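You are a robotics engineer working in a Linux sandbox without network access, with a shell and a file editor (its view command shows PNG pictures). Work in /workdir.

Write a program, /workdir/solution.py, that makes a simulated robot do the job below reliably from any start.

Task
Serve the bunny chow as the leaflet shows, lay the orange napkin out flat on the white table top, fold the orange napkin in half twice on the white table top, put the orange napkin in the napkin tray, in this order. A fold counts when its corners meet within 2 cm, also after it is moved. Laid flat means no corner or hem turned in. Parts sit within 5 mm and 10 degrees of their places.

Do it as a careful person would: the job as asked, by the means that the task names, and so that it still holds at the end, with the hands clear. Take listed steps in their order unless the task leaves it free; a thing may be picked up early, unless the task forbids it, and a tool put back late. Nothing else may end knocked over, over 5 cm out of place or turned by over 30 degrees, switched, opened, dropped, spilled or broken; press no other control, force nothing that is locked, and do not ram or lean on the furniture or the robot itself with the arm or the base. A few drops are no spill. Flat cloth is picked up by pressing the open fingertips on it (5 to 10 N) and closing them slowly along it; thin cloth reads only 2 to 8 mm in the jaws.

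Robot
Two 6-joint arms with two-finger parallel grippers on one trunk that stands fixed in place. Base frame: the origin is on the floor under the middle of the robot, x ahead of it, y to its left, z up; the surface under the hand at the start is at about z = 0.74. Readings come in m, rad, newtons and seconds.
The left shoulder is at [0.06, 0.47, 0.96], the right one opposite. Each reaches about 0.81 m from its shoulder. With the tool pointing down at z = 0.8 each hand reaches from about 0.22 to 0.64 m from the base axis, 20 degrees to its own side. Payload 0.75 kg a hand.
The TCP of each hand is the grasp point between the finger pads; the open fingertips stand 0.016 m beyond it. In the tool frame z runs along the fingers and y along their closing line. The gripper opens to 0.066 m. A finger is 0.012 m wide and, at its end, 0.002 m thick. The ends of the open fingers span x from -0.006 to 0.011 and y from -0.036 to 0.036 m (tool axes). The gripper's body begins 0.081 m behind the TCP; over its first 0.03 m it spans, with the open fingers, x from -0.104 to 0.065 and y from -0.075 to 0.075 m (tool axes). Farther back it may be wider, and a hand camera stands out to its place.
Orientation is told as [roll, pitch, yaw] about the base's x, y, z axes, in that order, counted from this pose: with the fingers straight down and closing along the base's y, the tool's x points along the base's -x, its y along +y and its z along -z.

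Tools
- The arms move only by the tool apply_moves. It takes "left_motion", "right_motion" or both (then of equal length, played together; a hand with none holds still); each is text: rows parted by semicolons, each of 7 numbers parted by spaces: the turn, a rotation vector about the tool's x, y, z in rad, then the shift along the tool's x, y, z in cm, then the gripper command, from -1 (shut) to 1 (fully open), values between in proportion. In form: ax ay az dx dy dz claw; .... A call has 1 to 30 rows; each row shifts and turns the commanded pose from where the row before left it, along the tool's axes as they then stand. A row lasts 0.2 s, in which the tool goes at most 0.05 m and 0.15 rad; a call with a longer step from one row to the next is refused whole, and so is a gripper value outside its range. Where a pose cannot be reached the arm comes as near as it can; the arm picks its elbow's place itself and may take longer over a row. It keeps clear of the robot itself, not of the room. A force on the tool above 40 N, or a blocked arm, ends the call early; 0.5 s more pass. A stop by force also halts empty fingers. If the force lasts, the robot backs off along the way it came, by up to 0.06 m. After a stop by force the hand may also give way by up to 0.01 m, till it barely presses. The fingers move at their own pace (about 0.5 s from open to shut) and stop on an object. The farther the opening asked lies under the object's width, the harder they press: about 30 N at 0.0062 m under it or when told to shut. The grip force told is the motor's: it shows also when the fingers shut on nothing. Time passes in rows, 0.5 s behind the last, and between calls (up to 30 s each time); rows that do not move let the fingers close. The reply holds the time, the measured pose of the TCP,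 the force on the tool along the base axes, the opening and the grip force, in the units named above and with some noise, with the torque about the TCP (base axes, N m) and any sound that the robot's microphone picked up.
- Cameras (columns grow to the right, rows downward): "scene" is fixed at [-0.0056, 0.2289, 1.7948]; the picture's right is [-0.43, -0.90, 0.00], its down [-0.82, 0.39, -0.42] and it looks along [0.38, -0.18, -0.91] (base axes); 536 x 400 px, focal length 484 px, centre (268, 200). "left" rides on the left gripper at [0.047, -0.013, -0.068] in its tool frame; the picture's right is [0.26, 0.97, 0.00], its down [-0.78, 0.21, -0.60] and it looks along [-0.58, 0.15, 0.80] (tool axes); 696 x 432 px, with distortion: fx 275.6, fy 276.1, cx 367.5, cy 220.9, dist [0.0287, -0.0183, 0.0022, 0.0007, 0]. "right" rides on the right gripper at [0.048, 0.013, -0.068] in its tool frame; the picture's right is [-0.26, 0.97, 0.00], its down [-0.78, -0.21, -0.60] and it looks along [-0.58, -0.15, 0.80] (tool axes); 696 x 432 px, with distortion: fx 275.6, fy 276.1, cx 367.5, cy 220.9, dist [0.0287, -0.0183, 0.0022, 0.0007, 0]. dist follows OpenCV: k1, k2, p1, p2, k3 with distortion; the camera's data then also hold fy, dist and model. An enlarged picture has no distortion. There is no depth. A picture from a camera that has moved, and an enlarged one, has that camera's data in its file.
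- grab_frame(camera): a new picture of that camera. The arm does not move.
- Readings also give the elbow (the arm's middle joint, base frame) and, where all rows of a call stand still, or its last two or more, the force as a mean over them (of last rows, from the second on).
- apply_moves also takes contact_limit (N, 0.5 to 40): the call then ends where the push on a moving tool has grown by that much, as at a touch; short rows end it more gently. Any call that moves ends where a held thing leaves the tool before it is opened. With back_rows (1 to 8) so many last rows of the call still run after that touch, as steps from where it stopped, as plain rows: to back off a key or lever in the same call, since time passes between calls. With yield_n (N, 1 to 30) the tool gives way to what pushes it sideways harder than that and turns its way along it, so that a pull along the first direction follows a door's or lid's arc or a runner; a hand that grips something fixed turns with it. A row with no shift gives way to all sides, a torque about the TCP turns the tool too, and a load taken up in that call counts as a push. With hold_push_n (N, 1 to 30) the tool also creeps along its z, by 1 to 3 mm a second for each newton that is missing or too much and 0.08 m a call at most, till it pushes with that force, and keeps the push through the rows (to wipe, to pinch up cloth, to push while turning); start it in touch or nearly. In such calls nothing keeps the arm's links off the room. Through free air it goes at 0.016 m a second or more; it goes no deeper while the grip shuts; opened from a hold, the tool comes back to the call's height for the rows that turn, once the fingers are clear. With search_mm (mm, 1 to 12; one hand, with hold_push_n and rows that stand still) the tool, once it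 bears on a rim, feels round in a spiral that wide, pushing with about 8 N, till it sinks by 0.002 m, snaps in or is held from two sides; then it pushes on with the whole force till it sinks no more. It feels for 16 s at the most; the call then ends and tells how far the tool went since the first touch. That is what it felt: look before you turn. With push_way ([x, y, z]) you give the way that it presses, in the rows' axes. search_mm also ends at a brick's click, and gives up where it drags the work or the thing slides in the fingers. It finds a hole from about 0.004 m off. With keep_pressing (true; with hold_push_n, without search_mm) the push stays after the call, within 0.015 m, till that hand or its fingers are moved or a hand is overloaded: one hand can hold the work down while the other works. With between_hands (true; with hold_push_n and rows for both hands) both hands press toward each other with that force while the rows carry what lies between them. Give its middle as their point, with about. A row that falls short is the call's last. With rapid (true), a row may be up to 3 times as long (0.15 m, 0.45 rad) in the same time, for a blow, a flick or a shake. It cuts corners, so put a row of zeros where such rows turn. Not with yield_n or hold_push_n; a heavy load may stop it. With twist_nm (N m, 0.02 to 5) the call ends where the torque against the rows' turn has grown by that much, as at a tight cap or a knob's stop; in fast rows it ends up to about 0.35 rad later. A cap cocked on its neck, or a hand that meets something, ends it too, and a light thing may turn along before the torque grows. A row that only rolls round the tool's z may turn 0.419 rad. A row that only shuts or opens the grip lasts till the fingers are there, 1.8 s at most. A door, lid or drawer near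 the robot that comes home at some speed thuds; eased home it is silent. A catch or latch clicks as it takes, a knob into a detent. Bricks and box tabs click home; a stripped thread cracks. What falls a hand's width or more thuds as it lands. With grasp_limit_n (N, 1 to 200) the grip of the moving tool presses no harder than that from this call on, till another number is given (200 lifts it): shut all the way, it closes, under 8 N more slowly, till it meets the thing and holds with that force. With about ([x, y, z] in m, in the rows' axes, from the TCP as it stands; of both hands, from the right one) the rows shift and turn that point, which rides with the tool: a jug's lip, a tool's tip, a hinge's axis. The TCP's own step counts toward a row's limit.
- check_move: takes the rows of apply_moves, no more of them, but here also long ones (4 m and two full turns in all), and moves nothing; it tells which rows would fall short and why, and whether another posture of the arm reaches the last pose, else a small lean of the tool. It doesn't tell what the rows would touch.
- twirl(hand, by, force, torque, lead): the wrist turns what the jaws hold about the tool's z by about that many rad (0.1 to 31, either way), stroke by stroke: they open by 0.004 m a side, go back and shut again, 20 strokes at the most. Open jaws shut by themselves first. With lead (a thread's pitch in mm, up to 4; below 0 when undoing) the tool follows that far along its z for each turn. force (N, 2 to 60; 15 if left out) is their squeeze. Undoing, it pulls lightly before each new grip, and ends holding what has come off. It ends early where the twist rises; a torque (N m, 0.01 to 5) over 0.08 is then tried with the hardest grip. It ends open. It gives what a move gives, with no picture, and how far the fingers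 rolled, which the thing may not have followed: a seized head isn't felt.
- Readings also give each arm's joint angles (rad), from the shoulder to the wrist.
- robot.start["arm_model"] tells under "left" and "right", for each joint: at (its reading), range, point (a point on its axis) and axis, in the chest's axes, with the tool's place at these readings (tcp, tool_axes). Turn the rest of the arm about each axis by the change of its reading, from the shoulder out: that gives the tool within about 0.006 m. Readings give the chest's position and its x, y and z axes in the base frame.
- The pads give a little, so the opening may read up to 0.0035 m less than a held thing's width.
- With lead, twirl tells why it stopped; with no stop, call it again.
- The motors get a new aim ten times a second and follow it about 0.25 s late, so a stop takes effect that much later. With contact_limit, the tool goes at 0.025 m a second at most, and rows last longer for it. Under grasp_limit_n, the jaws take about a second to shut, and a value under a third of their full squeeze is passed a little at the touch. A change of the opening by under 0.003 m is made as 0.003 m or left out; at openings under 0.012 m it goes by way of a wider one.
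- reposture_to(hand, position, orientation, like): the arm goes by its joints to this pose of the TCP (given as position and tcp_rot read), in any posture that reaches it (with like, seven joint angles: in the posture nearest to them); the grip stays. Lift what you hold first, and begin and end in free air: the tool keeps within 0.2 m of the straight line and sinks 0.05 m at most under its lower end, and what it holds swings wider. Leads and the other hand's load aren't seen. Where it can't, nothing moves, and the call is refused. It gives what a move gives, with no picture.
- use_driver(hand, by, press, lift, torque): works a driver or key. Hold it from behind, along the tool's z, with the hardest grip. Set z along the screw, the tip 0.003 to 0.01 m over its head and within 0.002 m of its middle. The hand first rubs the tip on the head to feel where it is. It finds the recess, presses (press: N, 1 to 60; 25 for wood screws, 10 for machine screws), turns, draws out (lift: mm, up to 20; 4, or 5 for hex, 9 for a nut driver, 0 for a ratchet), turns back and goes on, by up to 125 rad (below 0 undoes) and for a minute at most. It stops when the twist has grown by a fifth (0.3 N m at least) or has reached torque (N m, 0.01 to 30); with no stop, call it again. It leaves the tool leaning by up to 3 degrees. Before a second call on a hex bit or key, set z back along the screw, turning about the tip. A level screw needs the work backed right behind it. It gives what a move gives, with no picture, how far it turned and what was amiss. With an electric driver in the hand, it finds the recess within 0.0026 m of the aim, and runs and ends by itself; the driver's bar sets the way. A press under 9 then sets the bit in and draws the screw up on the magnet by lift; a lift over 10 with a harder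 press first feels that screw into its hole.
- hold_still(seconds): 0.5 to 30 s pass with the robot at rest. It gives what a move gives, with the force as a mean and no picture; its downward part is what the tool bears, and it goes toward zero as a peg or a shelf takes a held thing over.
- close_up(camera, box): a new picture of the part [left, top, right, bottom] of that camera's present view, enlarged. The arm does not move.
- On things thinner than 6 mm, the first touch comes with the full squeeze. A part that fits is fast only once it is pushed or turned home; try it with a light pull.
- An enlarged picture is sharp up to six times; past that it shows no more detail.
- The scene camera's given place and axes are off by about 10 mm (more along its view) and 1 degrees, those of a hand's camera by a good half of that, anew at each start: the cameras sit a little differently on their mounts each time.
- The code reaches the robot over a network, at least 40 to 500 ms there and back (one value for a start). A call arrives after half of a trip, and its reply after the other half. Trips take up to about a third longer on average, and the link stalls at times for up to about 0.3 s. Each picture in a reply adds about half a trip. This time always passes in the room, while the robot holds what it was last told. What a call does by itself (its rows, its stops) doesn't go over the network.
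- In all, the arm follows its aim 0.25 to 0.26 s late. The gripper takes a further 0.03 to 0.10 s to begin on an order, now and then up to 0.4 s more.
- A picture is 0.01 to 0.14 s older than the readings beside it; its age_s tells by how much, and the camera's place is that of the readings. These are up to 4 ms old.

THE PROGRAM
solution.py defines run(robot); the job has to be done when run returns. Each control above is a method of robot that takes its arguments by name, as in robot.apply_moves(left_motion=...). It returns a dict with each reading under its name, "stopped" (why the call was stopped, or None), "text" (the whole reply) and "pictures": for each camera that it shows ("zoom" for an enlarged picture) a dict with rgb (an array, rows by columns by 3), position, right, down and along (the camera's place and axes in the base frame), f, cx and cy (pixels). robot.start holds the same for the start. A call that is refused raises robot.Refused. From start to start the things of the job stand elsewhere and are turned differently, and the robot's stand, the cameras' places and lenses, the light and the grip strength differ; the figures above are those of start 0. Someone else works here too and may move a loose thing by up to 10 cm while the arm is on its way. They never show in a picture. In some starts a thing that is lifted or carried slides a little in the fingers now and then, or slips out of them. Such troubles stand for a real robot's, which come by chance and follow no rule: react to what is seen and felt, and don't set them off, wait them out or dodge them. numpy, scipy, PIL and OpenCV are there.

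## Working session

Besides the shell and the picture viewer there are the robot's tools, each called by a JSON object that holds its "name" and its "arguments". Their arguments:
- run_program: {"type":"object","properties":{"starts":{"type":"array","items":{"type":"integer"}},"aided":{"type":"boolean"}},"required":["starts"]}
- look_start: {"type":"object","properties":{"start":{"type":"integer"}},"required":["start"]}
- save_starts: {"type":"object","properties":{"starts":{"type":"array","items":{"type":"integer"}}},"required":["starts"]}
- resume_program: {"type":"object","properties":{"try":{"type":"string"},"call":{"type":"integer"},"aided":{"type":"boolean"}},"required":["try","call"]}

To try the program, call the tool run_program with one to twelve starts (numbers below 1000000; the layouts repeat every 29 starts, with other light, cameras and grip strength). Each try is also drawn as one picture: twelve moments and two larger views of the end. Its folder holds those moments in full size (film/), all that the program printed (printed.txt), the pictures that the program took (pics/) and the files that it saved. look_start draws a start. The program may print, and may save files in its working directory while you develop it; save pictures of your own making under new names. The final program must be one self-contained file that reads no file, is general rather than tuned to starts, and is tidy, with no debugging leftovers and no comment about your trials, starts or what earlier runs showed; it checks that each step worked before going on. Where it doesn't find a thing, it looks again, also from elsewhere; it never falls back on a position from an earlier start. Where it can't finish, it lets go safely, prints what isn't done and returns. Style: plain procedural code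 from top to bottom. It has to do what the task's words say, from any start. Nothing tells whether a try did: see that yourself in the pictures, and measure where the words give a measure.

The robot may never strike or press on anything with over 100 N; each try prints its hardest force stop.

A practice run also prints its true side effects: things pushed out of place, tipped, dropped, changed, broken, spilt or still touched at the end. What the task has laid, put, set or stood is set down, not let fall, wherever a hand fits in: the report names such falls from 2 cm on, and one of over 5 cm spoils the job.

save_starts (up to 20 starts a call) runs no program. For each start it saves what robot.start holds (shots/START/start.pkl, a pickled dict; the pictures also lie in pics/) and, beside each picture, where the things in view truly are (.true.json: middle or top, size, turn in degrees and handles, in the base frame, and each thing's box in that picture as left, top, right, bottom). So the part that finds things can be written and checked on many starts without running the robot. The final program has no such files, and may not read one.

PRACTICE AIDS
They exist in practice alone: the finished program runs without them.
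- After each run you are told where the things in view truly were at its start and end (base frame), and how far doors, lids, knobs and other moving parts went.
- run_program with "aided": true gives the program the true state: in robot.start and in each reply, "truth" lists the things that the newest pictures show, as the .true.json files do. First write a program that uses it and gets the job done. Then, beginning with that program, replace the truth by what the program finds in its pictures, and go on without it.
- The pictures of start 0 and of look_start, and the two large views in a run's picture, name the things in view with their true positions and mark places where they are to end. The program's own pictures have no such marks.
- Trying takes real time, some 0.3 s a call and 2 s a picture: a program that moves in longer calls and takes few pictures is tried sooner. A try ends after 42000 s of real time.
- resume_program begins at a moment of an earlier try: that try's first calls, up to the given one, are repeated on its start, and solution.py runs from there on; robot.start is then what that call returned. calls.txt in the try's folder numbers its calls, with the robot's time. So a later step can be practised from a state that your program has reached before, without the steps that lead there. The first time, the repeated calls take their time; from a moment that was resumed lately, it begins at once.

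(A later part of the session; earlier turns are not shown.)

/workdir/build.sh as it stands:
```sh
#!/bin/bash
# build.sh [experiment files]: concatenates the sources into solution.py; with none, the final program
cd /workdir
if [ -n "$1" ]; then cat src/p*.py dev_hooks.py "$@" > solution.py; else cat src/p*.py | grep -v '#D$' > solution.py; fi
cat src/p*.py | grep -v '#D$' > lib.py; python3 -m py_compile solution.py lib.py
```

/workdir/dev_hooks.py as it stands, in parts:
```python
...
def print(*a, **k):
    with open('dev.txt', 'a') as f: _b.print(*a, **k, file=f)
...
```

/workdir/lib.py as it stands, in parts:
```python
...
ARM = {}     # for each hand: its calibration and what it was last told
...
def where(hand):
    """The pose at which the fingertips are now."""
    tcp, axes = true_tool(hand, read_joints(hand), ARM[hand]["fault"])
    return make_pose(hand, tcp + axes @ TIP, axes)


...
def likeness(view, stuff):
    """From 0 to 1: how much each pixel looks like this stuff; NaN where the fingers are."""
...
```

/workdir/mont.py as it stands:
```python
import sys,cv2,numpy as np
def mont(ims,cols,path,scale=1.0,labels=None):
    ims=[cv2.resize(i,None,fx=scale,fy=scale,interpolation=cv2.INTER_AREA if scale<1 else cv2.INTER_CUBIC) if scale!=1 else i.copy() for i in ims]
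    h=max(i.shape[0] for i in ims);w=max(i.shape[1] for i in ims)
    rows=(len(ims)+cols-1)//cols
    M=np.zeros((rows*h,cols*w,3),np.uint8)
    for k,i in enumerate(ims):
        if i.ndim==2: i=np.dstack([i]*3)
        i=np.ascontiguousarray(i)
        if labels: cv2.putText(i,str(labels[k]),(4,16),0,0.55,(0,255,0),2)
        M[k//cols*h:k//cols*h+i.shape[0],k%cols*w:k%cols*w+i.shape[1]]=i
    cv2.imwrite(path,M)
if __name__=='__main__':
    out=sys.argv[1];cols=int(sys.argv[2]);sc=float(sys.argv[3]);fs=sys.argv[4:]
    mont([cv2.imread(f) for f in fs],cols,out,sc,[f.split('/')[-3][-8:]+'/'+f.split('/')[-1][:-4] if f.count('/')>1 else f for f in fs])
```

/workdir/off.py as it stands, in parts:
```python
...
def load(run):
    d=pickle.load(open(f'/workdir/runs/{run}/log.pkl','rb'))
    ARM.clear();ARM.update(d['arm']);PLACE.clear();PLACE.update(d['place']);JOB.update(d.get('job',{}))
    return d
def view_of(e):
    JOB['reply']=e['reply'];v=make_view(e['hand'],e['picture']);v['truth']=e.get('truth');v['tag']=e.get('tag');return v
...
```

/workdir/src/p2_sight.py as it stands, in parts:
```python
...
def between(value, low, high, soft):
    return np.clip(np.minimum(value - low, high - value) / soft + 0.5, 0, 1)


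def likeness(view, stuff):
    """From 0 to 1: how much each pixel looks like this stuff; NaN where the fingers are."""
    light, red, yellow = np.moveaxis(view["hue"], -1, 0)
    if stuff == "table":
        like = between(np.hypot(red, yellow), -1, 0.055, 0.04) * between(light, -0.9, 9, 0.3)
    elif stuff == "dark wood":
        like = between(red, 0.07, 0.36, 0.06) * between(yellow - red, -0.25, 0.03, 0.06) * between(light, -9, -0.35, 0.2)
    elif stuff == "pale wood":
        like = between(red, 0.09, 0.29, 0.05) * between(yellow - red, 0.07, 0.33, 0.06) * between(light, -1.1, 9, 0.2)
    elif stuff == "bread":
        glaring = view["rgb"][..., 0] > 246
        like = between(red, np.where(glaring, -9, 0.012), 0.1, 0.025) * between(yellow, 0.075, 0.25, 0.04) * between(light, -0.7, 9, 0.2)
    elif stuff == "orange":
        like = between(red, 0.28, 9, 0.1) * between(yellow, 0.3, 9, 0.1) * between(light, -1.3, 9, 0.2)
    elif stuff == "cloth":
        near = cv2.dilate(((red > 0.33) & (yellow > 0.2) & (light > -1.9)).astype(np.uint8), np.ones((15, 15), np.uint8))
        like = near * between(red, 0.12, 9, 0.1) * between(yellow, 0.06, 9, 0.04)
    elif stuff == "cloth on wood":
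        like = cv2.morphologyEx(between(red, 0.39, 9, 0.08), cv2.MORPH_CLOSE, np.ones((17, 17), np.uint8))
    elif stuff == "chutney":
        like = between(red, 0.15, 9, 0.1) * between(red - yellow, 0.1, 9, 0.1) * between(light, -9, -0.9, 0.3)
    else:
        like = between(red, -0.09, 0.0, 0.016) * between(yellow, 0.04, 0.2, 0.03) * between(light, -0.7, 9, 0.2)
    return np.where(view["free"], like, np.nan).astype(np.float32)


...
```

```bash
cd /workdir && cat src/p3_survey.py src/p4_room.py src/p6_board.py; ls runs | tail -30; df -h . | tail -1
```

```text
# ---------------------------------------------------------------- calibration

FAULT_SPREAD = np.r_[0.02, 0.012, 0.012, 0.05, 0.04, 0.06, 0.008, 0.008, 0.008, [0.012] * 3, [0.01] * 3]
LOOSE = np.array([0.03, 0.03, 0.02, 0.1, 0.1, 0.15])


def finger_edges():
    rows = []
    for sign in (-1, 1):
        end, near, far = (finger_points(OPENING, sign, back) for back in (0.0, 0.03, 0.045))
        for a, b, count in ((near[0], end[0], 14), (end[1], end[2], 7), (end[2], far[2], 14)):
            points = a + np.linspace(0.15, 0.85, count)[:, None] * (b - a)
            rows.append(np.c_[points, np.tile(np.r_[sign * unit(b - a), -4, 0, 0], (count, 1))])
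    return np.vstack(rows)


def sighting(view, name, fit, floor):
    """A fit, kept as the shape's pose in the camera's frame with a matrix that weighs errors in it."""
    spread = np.linalg.inv(fit["information"] + np.diag(1 / LOOSE ** 2)) + np.diag(np.square(floor))
    return dict(hand=view["hand"], joints=view["joints"], name=name, weigh=np.linalg.inv(np.linalg.cholesky(spread)),
                origin=view["axes"].T @ (fit["origin"] - view["eye"]), axes=view["axes"].T @ fit["axes"])


def sight_fingers(hand, views):
    """Find the open fingers, which stay dark in all pictures; they show where the camera truly sits."""
    tone = np.zeros_like(views[0]["tone"])
    tone[..., 0] = np.minimum(np.max([view["tone"][..., 0] for view in views], 0), 0.7)
    view = dict(views[0], tone=tone, eye=ARM[hand]["mount"][0], axes=ARM[hand]["mount"][1])
    edges, shifts = finger_edges(), np.arange(-0.03, 0.0301, 0.002)
    shifts = np.stack(np.meshgrid(shifts, shifts, shifts), -1).reshape(-1, 1, 3)
    pixels = project(view, edges[:, :3] + shifts)
    across = 4 * unit(project(view, edges[:, :3] + 0.001 * edges[:, 3:6] + shifts) - pixels)[..., ::-1] * [-1, 1]
    light = cv2.GaussianBlur(tone[..., 0], (0, 0), 2.5)
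    score = (sample(light, pixels + across, 0.3) - sample(light, pixels - across, 0.3)).mean(1)
    fit = fit_shape(view, lambda eye: edges, shifts[score.argmax(), 0], np.eye(3), [0.01] * 3 + [0.012] * 3,
                    free=view["inside"] > 0)
    return [sighting(view, "fingers", fit, [0.0001] * 3 + [0.004, 0.004, 0.002])] if fit["share"] > 0.7 else []


def calibrate(sightings):
    """Find both arms' faults, with the places of the board and the tray, from all sightings.
    Gives each sighting's remaining error."""
    names = sorted({s["name"] for s in sightings} - {"fingers"})

    def errors(x):
        rows = []
        for s in sightings:
            fault = x[:15] if s["hand"] == "left" else x[15:30]
            if s["name"] == "fingers":
                tool = origin, axes = np.zeros(3), np.eye(3)
            else:
                tool = true_tool(s["hand"], s["joints"], fault)
                origin, axes = lying_at(x[30:].reshape(-1, 3)[names.index(s["name"])])
            eye, camera = camera_at(s["hand"], *tool, fault)
            rows.append(s["weigh"] @ np.r_[axes.T @ (eye + camera @ s["origin"] - origin), spin_of(axes.T @ camera @ s["axes"])])
        return np.array(rows)

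    def cost(x):
        rows = errors(x)
        return np.r_[(rows / (1 + (rows ** 2).sum(1, keepdims=True) / 25) ** 0.25).ravel(), x[:30] / np.tile(FAULT_SPREAD, 2)]

    start = np.concatenate([ARM[hand]["fault"] for hand in HANDS] + [PLACE[name] for name in names])
    x = least_squares(cost, start, x_scale=0.01, max_nfev=20, ftol=1e-4).x
    for hand, fault in zip(HANDS, (x[:15], x[15:30])):
        aimed = joints_for(hand, ARM[hand]["goal"])
        ARM[hand]["fault"] = fault
        tcp, axes = true_tool(hand, aimed, fault)
        ARM[hand]["goal"] = make_pose(hand, tcp + axes @ TIP, axes)
    PLACE.update(zip(names, x[30:].reshape(-1, 3)))
    return length(errors(x))


def sight_things(view):
    """Measure the board and the tray in one picture, near where they are thought to lie."""
    found = []
    for name, period, floor in (("board", np.pi, [0.0003] * 3 + [0.002] * 3), ("tray", np.pi / 2, [0.001] * 3 + [0.006] * 3)):
        if shown(view, outline(name)) > 0.45 and length(view["eye"][:2] - PLACE[name][:2]) < 0.33:
            guess, _ = spot([view], name, PLACE[name][:2] - 0.04, PLACE[name][:2] + 0.04)
            guess[2] = PLACE[name][2] + wrap(guess[2] - PLACE[name][2], period)
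            fits = [fit_thing(view, name, *lying_at(place), LOOSE, reaches=(16, 10, 6, 3, 2, 2)) for place in (PLACE[name], guess)]
            fit = max(fits, key=lambda fit: fit["met"])
            if fit["met"] > (110 if name == "board" else 80) and fit["share"] > 0.55:
                found.append(sighting(view, name, fit, floor))
    return found


def aim_camera(hand, target, distance, angles):
    """Poses with these angles that show the target in the free part of the hand's picture."""
    poses = np.c_[np.zeros((len(angles), 3)), angles]
    axes = attitude(poses)
    offset, mounted = camera_at(hand, np.zeros(3), np.eye(3), ARM[hand]["fault"])
    ray = mounted @ unit(np.array([0.0, -0.42, 1.0]))
    poses[:, :3] = target - axes @ (offset + distance * ray - TIP)
    return poses


def calibration_poses(hand, name, count):
    """Poses as unlike each other as may be, all of which show this thing."""
    target = at_height(PLACE[name], TABLE)
    angles = np.stack(np.meshgrid([-0.35, 0, 0.35], np.arange(-0.7, 0.6, 0.2),
                                  bearing(hand, target) + np.arange(-1.8, 1.9, 0.45)), -1).reshape(-1, 3)
    poses = np.vstack([aim_camera(hand, target, distance, angles) for distance in (0.26, 0.33)])
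    poses = poses[reachable(hand, poses) & (poses[:, 2] > 0.9) & (poses[:, 0] > 0.22) & (poses[:, 0] < 0.44)]
    joints = joints_for(hand, poses) * [2, 2, 2, 1, 1, 0.6]
    chosen = [int(np.abs(poses[:, 3:5]).sum(1).argmin())] if len(poses) else []
    while 0 < len(chosen) < min(count, len(poses)):
        chosen.append(int(length(joints[:, None] - joints[chosen]).min(1).argmax()))
    return list(poses[chosen][np.argsort(poses[chosen, 5])])


def overview_poses(hand, shift):
    side = SIDE[hand]
    return [np.array([x, side * y + shift, z, 0.0, pitch, -0.26 * side])
            for x, y, z, pitch in ((0.28, 0.3, 1.06, 0.15), (0.39, 0.22, 1.06, 0.05), (0.46, 0.32, 1.06, -0.15))]


def overview(hands, shift):
    """Pictures of the whole table from high up."""
    views = []
    for step in range(3):
        glide({hand: overview_poses(hand, shift * SIDE[hand])[step] for hand in hands}, opening=OPENING)
        views += [look(hand) for hand in hands]
    return views


def find_board_and_tray(views):
    """Find both roughly, and which way round the board lies."""
    for name in ("board", "tray"):
        PLACE[name], score = spot(views, name, (0.15, -0.7), (0.65, 0.8))
        if score < 0.25:
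            return False
    PLACE["board"] = max((PLACE["board"] + [0, 0, half] for half in (0, np.pi)), key=lambda place: sum(
        fit_thing(view, "board", *lying_at(place), LOOSE, reaches=(10, 6, 3, 2))["met"] for view in views))
    return True


def survey(shift):
    """Look over the table and calibrate both arms on the fingers, the board and the tray.
    Gives the pictures taken, or none if they do not agree."""
    views = overview(HANDS, shift)
    for hand in HANDS:
        ARM[hand]["white"] = np.median([view["white"] for view in views if view["hand"] == hand], 0)
    sightings = [s for hand in HANDS for s in sight_fingers(hand, [view for view in views if view["hand"] == hand])]
    if sightings:
        calibrate(sightings)
    if not find_board_and_tray([place_view(view) for view in views]):
        return []
    sightings += [s for view in views for s in sight_things(view)]
    for plan in ({"right": ("board", 6), "left": ("tray", 4)}, {"left": ("board", 4)}):
        if sightings:
            calibrate(sightings)
        poses = {hand: calibration_poses(hand, *plan[hand]) if hand in plan else [rest_pose(hand)] for hand in HANDS}
        for step in range(max(len(p) for p in poses.values())):
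            glide({hand: poses[hand][step] for hand in HANDS if step < len(poses[hand])})
            for hand in plan:
                if step < len(poses[hand]):
                    views.append(look(hand))
                    sightings += sight_things(views[-1])
    sound = [s for s, error in zip(sightings, calibrate(sightings)) if error < 9] if sightings else []
    if len(sound) < 0.7 * len(sightings) or any(sum(s["hand"] == hand for s in sound) < 5 for hand in HANDS):
        return []
    calibrate(sound)
    return [place_view(view) for view in views]


# ---------------------------------------------------------------- keeping clear

# The hand's body as boxes of (x from, x to, half y, back from, back to), counted from the fingertips.
HAND_BOXES = ((-0.04, 0.028, 0.078, 0.088, 0.122), (0.028, 0.062, 0.024, 0.085, 0.11),
              (-0.12, -0.04, 0.027, 0.11, 0.155), (-0.043, 0.025, 0.04, 0.13, 0.21))
DECK_FRONT, DECK_TOP = 0.165, 0.89


def hand_points(opening):
    """Points on the hand's surface in the tool's axes, the fingers' ends left out."""
    points = [(x, sign * (opening / 2 + y), -back) for back in (0.008, 0.018, 0.03, 0.045, 0.06, 0.075)
              for x in (-0.005 - 0.4 * back, 0.0, 0.005 + 0.26 * back)
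              for y in (0.09 * back, 0.002 + min(0.42 * back, 0.028)) for sign in (-1, 1)]
    for low, high, half, *backs in HAND_BOXES:
        points += [(x, y, -back) for x in np.linspace(low, high, 3) for y in np.linspace(-half, half, 2 + int(half / 0.015))
                   for back in backs]
    return np.array(points)


def clearance(poses, points, skip=()):
    """For each pose, how near these points of the hand come to anything."""
    points = poses[..., None, :3] + points @ np.swapaxes(attitude(poses), -1, -2)
    gaps = [points[..., 2] - TABLE + 0.012, np.maximum(points[..., 0] - DECK_FRONT + 0.01, points[..., 2] - DECK_TOP)]
    gaps += [np.maximum(*distance_to(name, points)) for name in PLACE if name in SIZE and name not in skip]
    if "leaflet" in PLACE:
        aside = np.abs(own_frame(PLACE["leaflet"], points)[..., 1]) - LEAFLET_HALF
        gaps.append(np.max([0.9 * before_leaflet(points), aside, points[..., 2] - TABLE - LEAFLET_HEIGHT], 0) - 0.004)
    return np.min(gaps, 0).min(-1)


def unwound(hand, poses):
    """These poses, with each yaw on the turn that the wrist can take."""
    poses, outward = np.array(poses, float), bearing(hand, poses)
    poses[..., 5] = outward + wrap(poses[..., 5] - outward)
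    return poses


def strain(hand, poses):
    """0 where the arm is at ease, rising to 1 near its limits and to 100 beyond them."""
    q = joints_for(hand, poses)
    room = np.minimum(q - JOINT_LOW, JOINT_HIGH - q).min(-1)
    return np.where(reachable(hand, poses), np.maximum(np.clip(1 - room / 0.2, 0, 1), np.clip(2 - q[..., 2] / 0.4, 0, 1)), 100.0)


def backed(poses, by):
    """These poses, drawn back along the fingers."""
    poses = np.array(poses, float)
    poses[..., :3] -= by * attitude(poses)[..., 2]
    return poses


def combinations(*choices):
    return np.stack(np.meshgrid(*choices, indexing="ij"), -1).reshape(-1, len(choices))


def travel(hand, goal, opening=None, load=None, skip=(), pace=0.03):
    """Go to a pose over whatever lies between; load holds points of what the hand carries."""
    start = ARM[hand]["goal"]
    points = np.vstack([hand_points(OPENING if load is None else gap(hand)), [[0, 0, 0]] if load is None else load])
    best = (-1.0, None)
    for height, pull in combinations(max(start[2], goal[2]) + np.arange(0, 0.15, 0.015), [0.0, 0.1]):
        first, last = np.r_[start[:2], height, start[3:]], np.r_[goal[:2], height, goal[3:]]
        middle = (first + last) / 2
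        middle[0] = max(middle[0] - pull, min(middle[0], 0.32))
        room = clearance(np.vstack([np.linspace(first, middle, 12)[1:], np.linspace(middle, last, 12)[:-1]]), points, skip).min()
        if room > best[0] + 0.003:
            best = (room, [first, middle, last, goal] if pull else [first, last, goal])
        if room > 0.028:
            break
    return glide({hand: best[1]}, pace, opening)


def park(hand):
    if length(ARM[hand]["goal"] - rest_pose(hand)) > 0.01:
        travel(hand, rest_pose(hand))


def view_pose(hand, target, distance, yaw=None):
    """A clear pose from which the hand's camera looks down on this point as steeply as it can."""
    target = at_height(target, TABLE)
    yaw = bearing(hand, target) / 2 if yaw is None else yaw
    angles = combinations([-0.3, 0.0, 0.3], np.arange(-0.7, 0.55, 0.1), yaw + np.arange(-1.2, 1.3, 0.3))
    poses = unwound(hand, aim_camera(hand, target, distance, angles))
    eyes, _ = camera_at(hand, poses[:, :3], attitude(poses), ARM[hand]["fault"])
    cost = (length(unit(eyes - target)[:, :2]) * 3 + np.abs(angles[:, 0]) + np.abs(angles[:, 2] - yaw) * 0.4 + strain(hand, poses)
            + 50 * (clearance(poses, hand_points(OPENING)) < 0.035) + 50 * (poses[:, 2] < TABLE + 0.09))
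    return poses[cost.argmin()]


def nearer_hand(point):
    return "left" if point[1] > 0.05 else "right"


def look_at(hand, target, distance, **carrying):
    park(other(hand))
    travel(hand, view_pose(hand, target, distance), **(carrying or {"opening": OPENING}))
    return look(hand)


# ---------------------------------------------------------------- touching down

def push_felt(hand):
    return JOB["reply"][hand + "_wrist_force"][2] - ARM[hand]["idle"]


def lower(poses, heights):
    """Come down to these poses through these heights, noting at the first what force is felt in free air."""
    for step, height in enumerate(heights):
        creep({hand: raised(pose, height) for hand, pose in poses.items()}, pace=0.012)
        if not step:
            for hand in poses:
                ARM[hand]["idle"] = JOB["reply"][hand + "_wrist_force"][2]


def press(hands, force, deepest=0.004):
    """Lean the shoulders on until the hands push down with this force, or have sunk that far below their goals."""
    for _ in range(8):
        weak = [hand for hand in hands if push_felt(hand) < force - 1 and where(hand)[2] > ARM[hand]["goal"][2] - deepest]
        if not weak:
            return
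        for hand in weak:
            ARM[hand]["lead"][1] += np.clip((force - push_felt(hand)) / 700, 0.002, 0.012)
        play({hand: [np.r_[ARM[hand]["goal"], ARM[hand]["opening"]]] * 2 for hand in weak})


# ---------------------------------------------------------------- making room for the napkin

NAPKIN = 0.298


def napkin_spot():
    """The middle of the place where the napkin is to be spread: before the leaflet, beside the tray."""
    farthest = PLACE["leaflet"][0] if "leaflet" in PLACE else JOB["edge"] + 0.41
    x = min(max(JOB["edge"] + 0.185, 0.42), farthest - 0.185)
    return np.array([max(x, 0.365), min(0.03, outline("tray")[:, 1].min() - 0.19)])


def see_board():
    """Measure the board, looking farther around where it has been moved."""
    hand = nearer_hand(PLACE["board"])
    for distance, reach in ((0.3, 0.04), (0.36, 0.14)):
        view = look_at(hand, PLACE["board"], distance)
        if measure(view, "board", 0.0) or measure(view, "board", reach):
            return True
    return False


def push_poses(hand, sign):
    """Leaning poses with both fingertips at the side of the board from which it is pushed to the left (1) or right (-1)."""
    yaw = PLACE["board"][2]
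    push = sign * np.pi / 2 + wrap(yaw - sign * np.pi / 2, np.pi / 2)
    touch = PLACE["board"][:2] - SIZE["board"][int(abs(np.cos(push - yaw)) < 0.7)] * way(push)
    return unwound(hand, [[*touch, TABLE + 0.007, 0.0, -lean * np.cos(flip), push + flip]
                          for lean in np.arange(0.2, 1.05, 0.1) for flip in (0.0, np.pi)])


def slide_board(target):
    """Push the board, with what is on it, sideways to this point.  True once it is seen there."""
    for _ in range(8):
        if not see_board():
            return False
        ahead, aside = np.clip(target[:2] - PLACE["board"][:2], -0.06, 0.06)
        print('   slide', PLACE['board'], target)  #D
        if abs(aside) < 0.012:
            return True
        sign, plans = np.sign(aside), []
        before = np.array([0, -0.014 * sign, 0, 0, 0, 0])
        after = np.array([np.clip(ahead, -0.2 * abs(aside), 0.2 * abs(aside)), aside, 0, 0, 0, 0])
        for hand in HANDS:
            poses = push_poses(hand, sign)
            cost = (awkwardness(hand, poses, np.full(len(poses), OPENING), ["board", "heap"]) + np.abs(poses[:, 4])
                    + strain(hand, poses + before) + strain(hand, poses + after))
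            plans.append((cost.min(), hand, cost.argmin()))
        cost, hand, choice = min(plans)
        if cost > 100:
            return False
        planned = push_poses(hand, sign)[choice]
        print('   push', hand, planned, cost)  #D
        park(other(hand))
        travel(hand, raised(planned + before, 0.06), OPENING)
        measure(look(hand), "board", 0.14)
        pose = push_poses(hand, sign)[choice]
        if length(pose[:2] - planned[:2]) < 0.015:
            lower({hand: pose + before}, [0.03, 0.012, 0.0])
            creep({hand: pose + after}, pace=0.005)
            creep({hand: raised(pose + after + before, 0.008)})
            glide({hand: raised(pose + after + before, 0.07)}, pace=0.012, fine=True)
            renew_aim(hand)
            settle("board", PLACE["board"] + after[:3])
    return False


def make_room():
    """Push the board to the right until the napkin has room beside it."""
    excess = outline("board")[:, 1].max() - (JOB["spot"][1] - 0.195)
    return excess < 0.012 or slide_board(PLACE["board"][:2] - [0, excess])
159_start46
160_start47
161_start46
162_start46
163_start46
164_start46
165_start46
166_start46
167_start42
168_start42
169_start47
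170_start49
171_start53
172_start42
173_start53
174_start54
174_start55
174_start56
174_start57
174_start58
174_start59
174_start60
174_start61
174_start62
174_start63
174_start64
174_start65
175_start55
176_start55
177_start55
/dev/vda        252G   15G   68G  18% /
```

```bash
cd /workdir && cat mg.py undef.py; ls runs/174_start56 | head -80; grep -n "LAY\|pair\|span\|pull\|stroke" runs/174_start56/dev.txt | cut -c1-200; ls *.py | tr '\n' ' '
```

```text
# mg.py RUN H glob [index] [crop]: one picture for each start
import sys,glob,cv2,numpy as np
H=int(sys.argv[2]);ims=[]
for r in sorted(glob.glob('runs/%s_start*'%sys.argv[1]),key=lambda r:int(r.split('start')[1])):
    fs=sorted(glob.glob(r+'/'+sys.argv[3]+'.png'))
    if len(sys.argv)>4 and sys.argv[4]!='all': fs=eval('fs[%s]'%sys.argv[4])
    for f in fs:
        i=cv2.imread(f)
        if len(sys.argv)>5: a,b,c,d=map(int,sys.argv[5].split(','));i=i[b:d,a:c]
        i=cv2.resize(i,(int(H*i.shape[1]/i.shape[0]),H),interpolation=cv2.INTER_AREA);cv2.putText(i,r.split('start')[1]+':'+f.split('/')[-1][1:-4],(2,14),0,.5,(0,160,0),2);ims.append(i)
L=[[]]
for i in ims:
    if sum(k.shape[1] for k in L[-1])+i.shape[1]>2000: L.append([])
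    L[-1].append(i)
L=[np.hstack(l) for l in L];W=max(r.shape[1] for r in L)
cv2.imwrite('v/a.png',np.vstack([np.pad(r,((0,0),(0,W-r.shape[1]),(0,0))) for r in L]))
import ast,sys,builtins
t=ast.parse(open(sys.argv[1]).read())
defs=set(dir(builtins));uses={}
for n in ast.walk(t):
    if isinstance(n,(ast.FunctionDef,ast.ClassDef)): defs.add(n.name)
    elif isinstance(n,ast.arg): defs.add(n.arg)
    elif isinstance(n,ast.alias): defs.add((n.asname or n.name).split('.')[0])
    elif isinstance(n,ast.ExceptHandler) and n.name: defs.add(n.name)
    elif isinstance(n,ast.Name):
        if isinstance(n.ctx,ast.Store): defs.add(n.id)
        else: uses[n.id]=n.lineno
print('undefined',[(k,v) for k,v in uses.items() if k not in defs])
if len(sys.argv)>2:
    top=[n.name for n in t.body if isinstance(n,ast.FunctionDef)]+[x.id for n in t.body if isinstance(n,ast.Assign) for g in n.targets for x in ast.walk(g) if isinstance(x,ast.Name)]
    print('unused',[k for k in top if k not in uses],'twice',{k for k in top if top.count(k)>1})
calls.txt
ck_flat.pkl
ck_room.pkl
ck_served.pkl
ck_turned.pkl
ck_turned2.pkl
ck_turned3.pkl
ck_turned4.pkl
ck_turned5.pkl
ck_turned6.pkl
dev.txt
film
film.png
log.pkl
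pics
printed.txt
solution.py
x01_lay.png
x02_lay.png
x03_lay.png
x04_lay.png
x05_lay.png
x06_lay.png
x07_lay.png
x08_lay.png
x09_lay.png
x10_lay.png
x11_hang.png
x12_L2.png
x13_strip.png
x14_strip.png
x15_strip.png
x16_strip.png
x17_strip.png
x18_strip.png
x19_strip.png
x20_strip.png
x21_strip.png
x22_strip.png
55:LAY share 0.280 slack 209 [0.92 0.38 0.84 0.  ] 385,148,0 348,87,27 454,4,1 475,211,1 open 0.3 top 64 d01,12,23,30,02,13 [76, 137, 208, 110, 160, 179]
57:   pair [array([0.476, 0.21 , 4.08 , 0.908]), array([0.456, 0.006, 1.6  , 0.878])]
62:   span 0.26831478106442713 [0.0015, 0.0022]
65:LAY share 0.879 slack 33 [0.4  0.81 0.91 0.57] 266,183,1 264,-103,4 538,-116,1 528,171,1 open 0.92 top 18 d01,12,23,30,02,13 [286, 274, 287, 262, 404, 381]
66:   pull left 2.4 0.019
67:   pull right 2.4 0.019
68:LAY share 0.913 slack 24 [0.74 0.85 0.   0.75] 258,174,1 256,-117,2 544,-117,1 550,177,1 open 1.0 top 8 d01,12,23,30,02,13 [291, 288, 294, 292, 408, 416]
69:   pull left 2.4 0.012
70:   pull right 2.4 0.012
71:LAY share 0.117 slack 284 [0.8  0.54 0.   0.62] 259,171,1 257,-117,2 547,-111,1 550,185,1 open 0.97 top 7 d01,12,23,30,02,13 [288, 290, 296, 291, 403, 421]
73:   pair [array([0.553, 0.185, 3.92 , 0.779]), array([ 0.549, -0.111,  2.32 ,  0.655])]
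78:   span 0.26928335969208694 [0.0015, 0.0015]
81:LAY share 0.935 slack 15 [0.83 0.84 0.94 0.39] 255,174,1 241,-114,2 522,-120,1 548,171,1 open 0.96 top 11 d01,12,23,30,02,13 [288, 281, 292, 293, 397, 419]
82:   pull left 2.4 0.012
83:   pull right 2.5 0.012
84:LAY share 0.774 slack 115 [0.84 0.87 0.57 0.77] 253,182,1 233,-110,2 525,-127,1 547,169,1 open 1.0 top 7 d01,12,23,30,02,13 [293, 292, 297, 294, 412, 420]
85:   pair [array([0.549, 0.17 , 3.84 , 0.844]), array([ 0.527, -0.128,  2.32 ,  0.771])]
90:   span 0.27068773591790335 [0.0022, 0.0015]
93:LAY share 0.912 slack 13 [0.66 0.84 0.77 0.49] 265,189,1 249,-103,2 532,-114,1 543,174,3 open 0.96 top 14 d01,12,23,30,02,13 [292, 283, 288, 278, 404, 404]
94:   pull left 2.4 0.009
95:   pull right 2.7 0.009
96:LAY share 0.901 slack 49 [0.8  0.9  0.49 0.63] 262,196,1 244,-96,2 533,-113,1 545,179,3 open 0.98 top 12 d01,12,23,30,02,13 [293, 290, 292, 284, 411, 408]
97:   pull left 2.4 0.024
98:   pull right 2.4 0.024
99:LAY share 0.906 slack 22 [0.91 0.9  0.95 0.56] 276,193,1 246,-95,2 532,-105,1 561,186,2 open 0.95 top 6 d01,12,23,30,02,13 [290, 286, 292, 285, 393, 422]
100:   pull left 2.4 0.015
101:   pull right 2.7 0.015
102:LAY share 0.939 slack 6 [0.95 0.88 0.88 0.6 ] 274,202,1 242,-90,2 535,-112,1 564,181,2 open 0.98 top 7 d01,12,23,30,02,13 [294, 294, 294, 291, 408, 421]
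143:   pull left 2.5 0.011
144:   pull right 2.4 0.011
159:   pull left 2.5 0.009
160:   pull right 2.4 0.009
175:   pull left 2.5 0.009
176:   pull right 2.4 0.009
191:   pull left 2.5 0.01
192:   pull right 2.4 0.01
cal.py costs.py dev_hooks.py dv.py e1.py e10.py e11.py e12.py e13.py e14.py e15.py e16.py e17.py e18.py e19.py e2.py e20.py e21.py e22.py e23.py e24.py e25.py e26.py e27.py e28.py e29.py e3.py e30.py e31.py e32.py e33.py e34.py e35.py e36.py e37.py e38.py e39.py e4.py e40.py e41.py e42.py e43.py e44.py e45.py e46.py e47.py e48.py e49.py e5.py e50.py e51.py e52.py e53.py e54.py e55.py e56.py e57.py e58.py e59.py e6.py e60.py e61.py e62.py e63.py e64.py e65.py e7.py e8.py e9.py ex.py ex_cloth.py lay.py lib.py lv.py mg.py mont.py mt.py off.py sm.py solution.py stops.py stripes.py t1.py t10.py t11.py t12.py t13.py t14.py t15.py t16.py t17.py t18.py t19.py t2.py t20.py t21.py t22.py t23.py t24.py t25.py t26.py t27.py t28.py t3.py t30.py t31.py t32.py t33.py t34.py t4.py t40.py t41.py t42.py t43.py t44.py t45.py t46.py t47.py t48.py t49.py t4b.py t5.py t56.py t6.py t7.py t8.py t9.py undef.py xl.py 
```

```bash
cd /workdir && cat off.py; cat lv.py | head -40; cat t56.py; cat t49.py
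```

```text
# offline helpers
import pickle, copy, cv2, numpy as np
from lib import *
import lib
from mont import mont
np.set_printoptions(precision=4, suppress=True, linewidth=170)
def load(run):
    d=pickle.load(open(f'/workdir/runs/{run}/log.pkl','rb'))
    ARM.clear();ARM.update(d['arm']);PLACE.clear();PLACE.update(d['place']);JOB.update(d.get('job',{}))
    return d
def view_of(e):
    JOB['reply']=e['reply'];v=make_view(e['hand'],e['picture']);v['truth']=e.get('truth');v['tag']=e.get('tag');return v
def draw(view,pts,col=(0,255,0),im=None,s=1):
    im=cv2.resize(view['rgb'][...,::-1],None,fx=s,fy=s,interpolation=cv2.INTER_CUBIC) if im is None else im
    for p in project(view,pts):
        if np.abs(p).max()<3000: cv2.circle(im,(int((p[0]+.5)*s*16-8),int((p[1]+.5)*s*16-8)),10,col,-1,cv2.LINE_AA,4)
    return im
def crop(im,view,pts,s,m=15):
    p=project(view,pts);a=np.maximum(p.min(0)-m,0)*s;b=(p.max(0)+m)*s
    return im[int(a[1]):int(b[1]),int(a[0]):int(b[0])]
from lay import layout
import numpy as np, cv2
from mont import mont
ims=[]
def P(p): return (int((0.75-p[1])*300),int((0.82-p[0])*300))
for s in range(29):
    d=layout(s); im=np.full((215,420,3),255,np.uint8)
    for k,t in d.items():
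        if 'centre' not in t: continue
        c=np.array(t['centre'][:2])
        if 'own_corners' in t:
            for i,q in enumerate(t['own_corners']): cv2.putText(im,str(i),(P(q)[0]-4,P(q)[1]+4),0,.45,(0,90,255),2)
            continue
        if 'size' not in t: continue
        a=np.radians(t['yaw']);R=np.array([[np.cos(a),-np.sin(a)],[np.sin(a),np.cos(a)]])
        h=np.array(t['size'][:2])/2
        pts=[P(c+R@(h*sg)) for sg in np.array([[1,1],[1,-1],[-1,-1],[-1,1]])]
        cv2.polylines(im,[np.array(pts)],True,(0,0,0),1)
    for y in (.47,-.47): cv2.circle(im,P((.06,y)),int(.59*300),(255,150,150),1)
    ims.append(im)
print(layout(0)['serving board'],layout(0)['orange napkin'])
mont(ims,4,'v/a.png',1,[str(i) for i in range(29)])
import pickle,glob,numpy as np,sys
for r in sorted(glob.glob('runs/111_start*'))[:12]:
    try: d=pickle.load(open(r+'/log.pkl','rb'))
    except Exception as e: print(r,e);continue
    T={int(l.split()[0]):float(l.split()[1]) for l in open(r+'/calls.txt') if l[0].isdigit()}
    J=d['jl'];last={}
    out=[]
    for j in J:
        h=j['hand'];c=j['call']
        if len(j['cmd'])==1 and h in last and j['gap']<0.012 and j['tag']=='spoon':
            out.append('%d%s %.1fs %.1f>%.1f Fz%.0f'%(c,h[0],T[c]-T[c-1],last[h]['gap']*1e3,j['gap']*1e3,last[h]['F'][2]))
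        last[h]=j
    print(r,' | '.join(out))
import pickle,sys,glob
from lib import *
np.set_printoptions(precision=4,suppress=True,linewidth=160)
d=pickle.load(open('runs/152_start44/log.pkl','rb'))
L=[l for l in d['log'] if l['tag']=='spoon'];ims=[]
for l in L:
    t=[t for k,t in l['truth'].items() if 'spoon' in k and 'centre' in t][0]
    print(l['call'],l['place'].get('spoon'),l['level'].get('spoon'),t['centre'],t['yaw'],t['tilt'],t['foot_top_z'])
cv2.imwrite('v/a.png',np.hstack([L[i]['picture']['rgb'][...,::-1] for i in (4,9,-1)]))
del d
d=pickle.load(open('runs/152_start43/log.pkl','rb'));ARM.update(d['arm'])
for l in d['log'][1:6:2]:
    JOB['reply']=l['reply'];v=make_view(l['hand'],l['picture']);u=project(v,at_height([.634,-.372]+circle(.007),TABLE+.024))[None]
    print(sample(v['hue'],u).mean((0,1)),sample(v['rgb'].astype(np.float32),u).mean((0,1)),v['white'])
```

```bash
cd /workdir && cat > t57.py <<'E'
from off import *
d=load('174_start56');L=d['log']
for i,e in enumerate(L):
    if e['call']>280 and e['call']<560: print(i,e['call'],e['hand'],e['tag'],np.round(e['picture']['position'],2), end=' | ')
E
python3 t57.py; grep -n "checkpoint" runs/174_start56/dev.txt; python3 mg.py 174 1 "zz" 2>/dev/null; python3 - <<'E'
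import cv2,numpy as np
ims=[cv2.resize(cv2.imread('/workdir/runs/174_start56/x%02d_lay.png'%i),(480,480)) for i in (3,4,6,8)]
cv2.imwrite('/workdir/v/a.png',np.hstack(ims))
E
```

```text
51 291 left spoon [0.27 0.04 1.07] | 52 293 left spoon [0.42 0.08 1.07] | 53 296 left spoon [ 0.36 -0.04  1.05] | 54 309 left spoon [0.38 0.04 1.06] | 55 311 left spoon [0.45 0.09 1.07] | 56 313 left spoon [0.32 0.01 1.06] | 57 326 left spoon [0.38 0.04 1.06] | 58 329 left spoon [0.45 0.09 1.07] | 59 333 left spoon [0.52 0.28 0.87] | 60 335 right spoon [ 0.46 -0.19  0.85] | 61 364 left spoon [0.27 0.04 1.07] | 62 366 left spoon [0.42 0.08 1.06] | 63 368 left spoon [0.43 0.15 1.06] | 64 370 left spoon [0.27 0.15 1.07] | 65 372 left spoon [ 0.33 -0.03  1.07] | 66 388 left spoon [0.37 0.03 1.07] | 67 390 left spoon [0.44 0.08 1.07] | 68 394 left spoon [0.52 0.27 0.87] | 69 396 right spoon [ 0.49 -0.19  0.89] | 70 424 left spoon [0.27 0.03 1.07] | 71 426 left spoon [0.42 0.08 1.07] | 72 428 left spoon [0.42 0.18 1.05] | 73 430 left spoon [ 0.34 -0.03  1.05] | 74 448 left spoon [0.37 0.04 1.08] | 75 451 left spoon [0.45 0.09 1.07] | 76 453 left spoon [0.31 0.01 1.06] | 77 467 left spoon [0.29 0.05 1.07] | 78 469 left spoon [0.45 0.1  1.06] | 79 472 left spoon [ 0.37 -0.01  1.06] | 80 489 left spoon [0.38 0.05 1.08] | 81 491 left spoon [0.45 0.1  1.07] | 82 493 left spoon [0.32 0.02 1.06] | 83 495 left spoon [ 0.25 -0.    1.07] | 84 499 left spoon [0.41 0.24 0.9 ] | 85 501 right spoon [ 0.37 -0.15  0.9 ] | 86 517 left lifted [0.41 0.22 0.86] | 87 519 right lifted [ 0.38 -0.13  0.86] | 88 531 left L2 [0.38 0.03 1.06] | 89 533 left L2 [0.45 0.08 1.07] | 90 535 left L2 [ 0.35 -0.03  1.05] | 91 554 left None [0.24 0.02 1.06] | 92 556 left None [0.43 0.05 1.06] | 93 558 left None [0.2  0.04 1.07]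 | 49:checkpoint served call 234 time 359.6
54:checkpoint room call 247 time 383.1
103:   stripes [-0.42  0.59]   stripes [ 0.54 -0.46]checkpoint flat call 495 time 938.3
116:checkpoint turned call 558 time 1062.2
129:checkpoint turned2 call 603 time 1137.4
146:checkpoint turned3 call 677 time 1271.6
162:checkpoint turned4 call 742 time 1397.0
178:checkpoint turned5 call 808 time 1520.7
194:checkpoint turned6 call 885 time 1654.8
```

View /workdir/v/a.png

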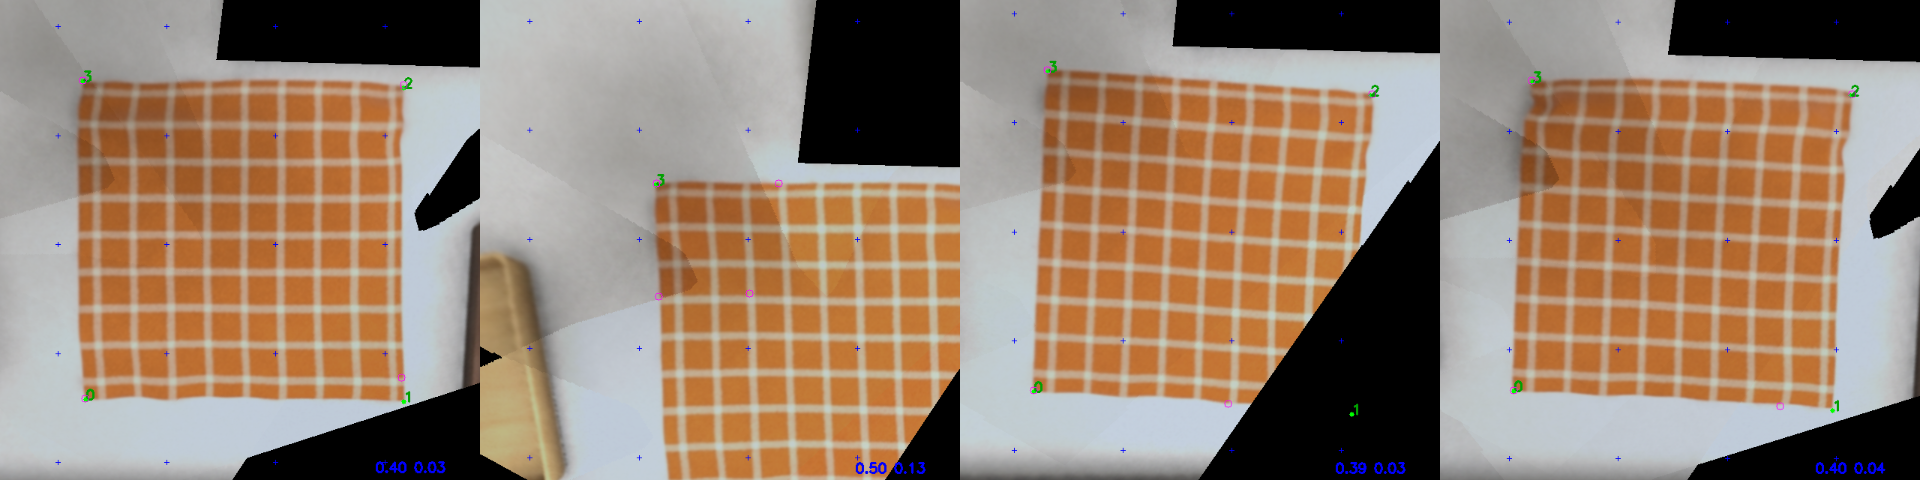

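```bash
cd /workdir && cat > t57.py <<'E'
from off import *
d=load('174_start56');L=d['log']
rows=[]
for i in (57,58,66,67):
    v=view_of(L[i]);like=np.nan_to_num(likeness(v,'cloth'))
    print(v['white'],ARM['left']['white'])
    h=v['hue']
    rows.append(np.vstack([v['rgb'][...,::-1],cv2.cvtColor((like*255).astype(np.uint8),cv2.COLOR_GRAY2BGR),cv2.cvtColor(np.clip(h[...,1]*300+60,0,255).astype(np.uint8),cv2.COLOR_GRAY2BGR),cv2.cvtColor(np.clip(h[...,2]*300+60,0,255).astype(np.uint8),cv2.COLOR_GRAY2BGR)]))
cv2.imwrite('v/a.png',cv2.resize(np.hstack(rows),None,fx=.7,fy=.7,interpolation=cv2.INTER_AREA))
E
python3 t57.py
```

```text
[256.1757 242.     226.8117] [253. 239. 224.]
[265.7029 251.     235.2469] [253. 239. 224.]
[259.3515 245.     229.6234] [253. 239. 224.]
[266.7615 252.     236.1841] [253. 239. 224.]
```

View /workdir/v/a.png

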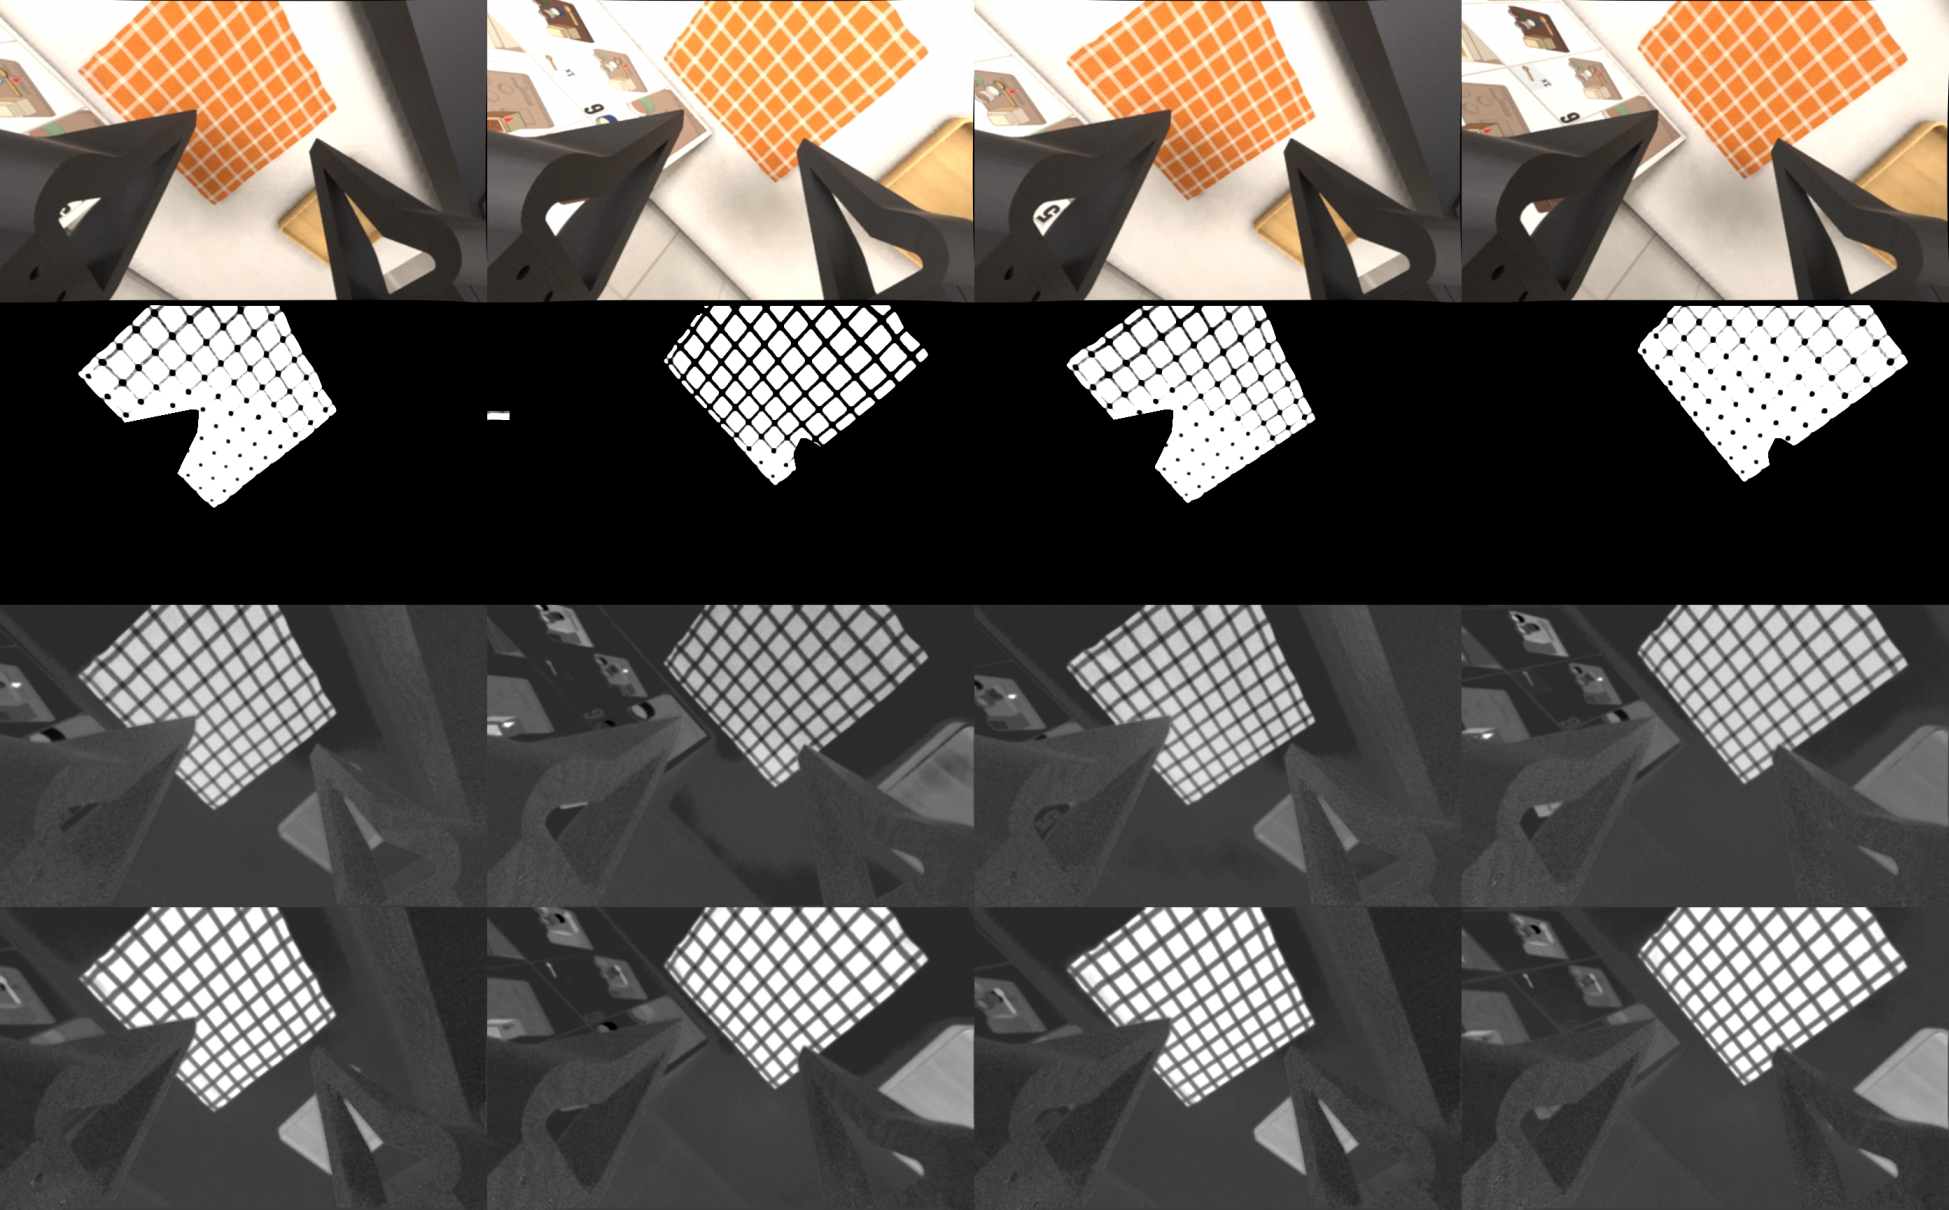

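```bash
cd /workdir && cp -r src src_bak_0310 && python3 - <<'E'
import re
p='src/p2_sight.py';s=open(p).read()
s=s.replace('''    light, red, yellow = np.moveaxis(view["hue"], -1, 0)
    if stuff == "table":''','''    light, red, yellow = np.moveaxis(view["hue"], -1, 0)
    glaring = view["rgb"][..., 0] > 246
    if stuff == "table":''')
s=s.replace('''        glaring = view["rgb"][..., 0] > 246
        like = between(red, np.where''','''        like = between(red, np.where''')
s=s.replace('''        near = cv2.dilate(((red > 0.33) & (yellow > 0.2) & (light > -1.9)).astype(np.uint8), np.ones((15, 15), np.uint8))
        like = near * between(red, 0.12, 9, 0.1) * between(yellow, 0.06, 9, 0.04)
''','''        orange = (red > np.where(glaring, 0.2, 0.33)) & (yellow > np.where(glaring, 0.45, 0.2)) & (light > -1.9)
        like = cv2.dilate(orange.astype(np.uint8), np.ones((15, 15), np.uint8)) * between(yellow, 0.06, 9, 0.04)
        like = cv2.morphologyEx(like * np.maximum(between(red, 0.12, 9, 0.1), glaring), cv2.MORPH_CLOSE, np.ones((7, 7), np.uint8))
''')
open(p,'w').write(s)
E
./build.sh && cat > t57.py <<'E'
from off import *
d=load('174_start56');L=d['log']
rows=[]
for i in (57,58,66,59,60,84,85,86):
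    v=view_of(L[i]);like=np.nan_to_num(likeness(v,'cloth'))
    rows.append(np.vstack([v['rgb'][...,::-1],cv2.cvtColor((like*255).astype(np.uint8),cv2.COLOR_GRAY2BGR)]))
cv2.imwrite('v/a.png',cv2.resize(np.vstack([np.hstack(rows[:4]),np.hstack(rows[4:])]),None,fx=.6,fy=.6,interpolation=cv2.INTER_AREA))
E
python3 t57.py
```

```text
(no output)
```

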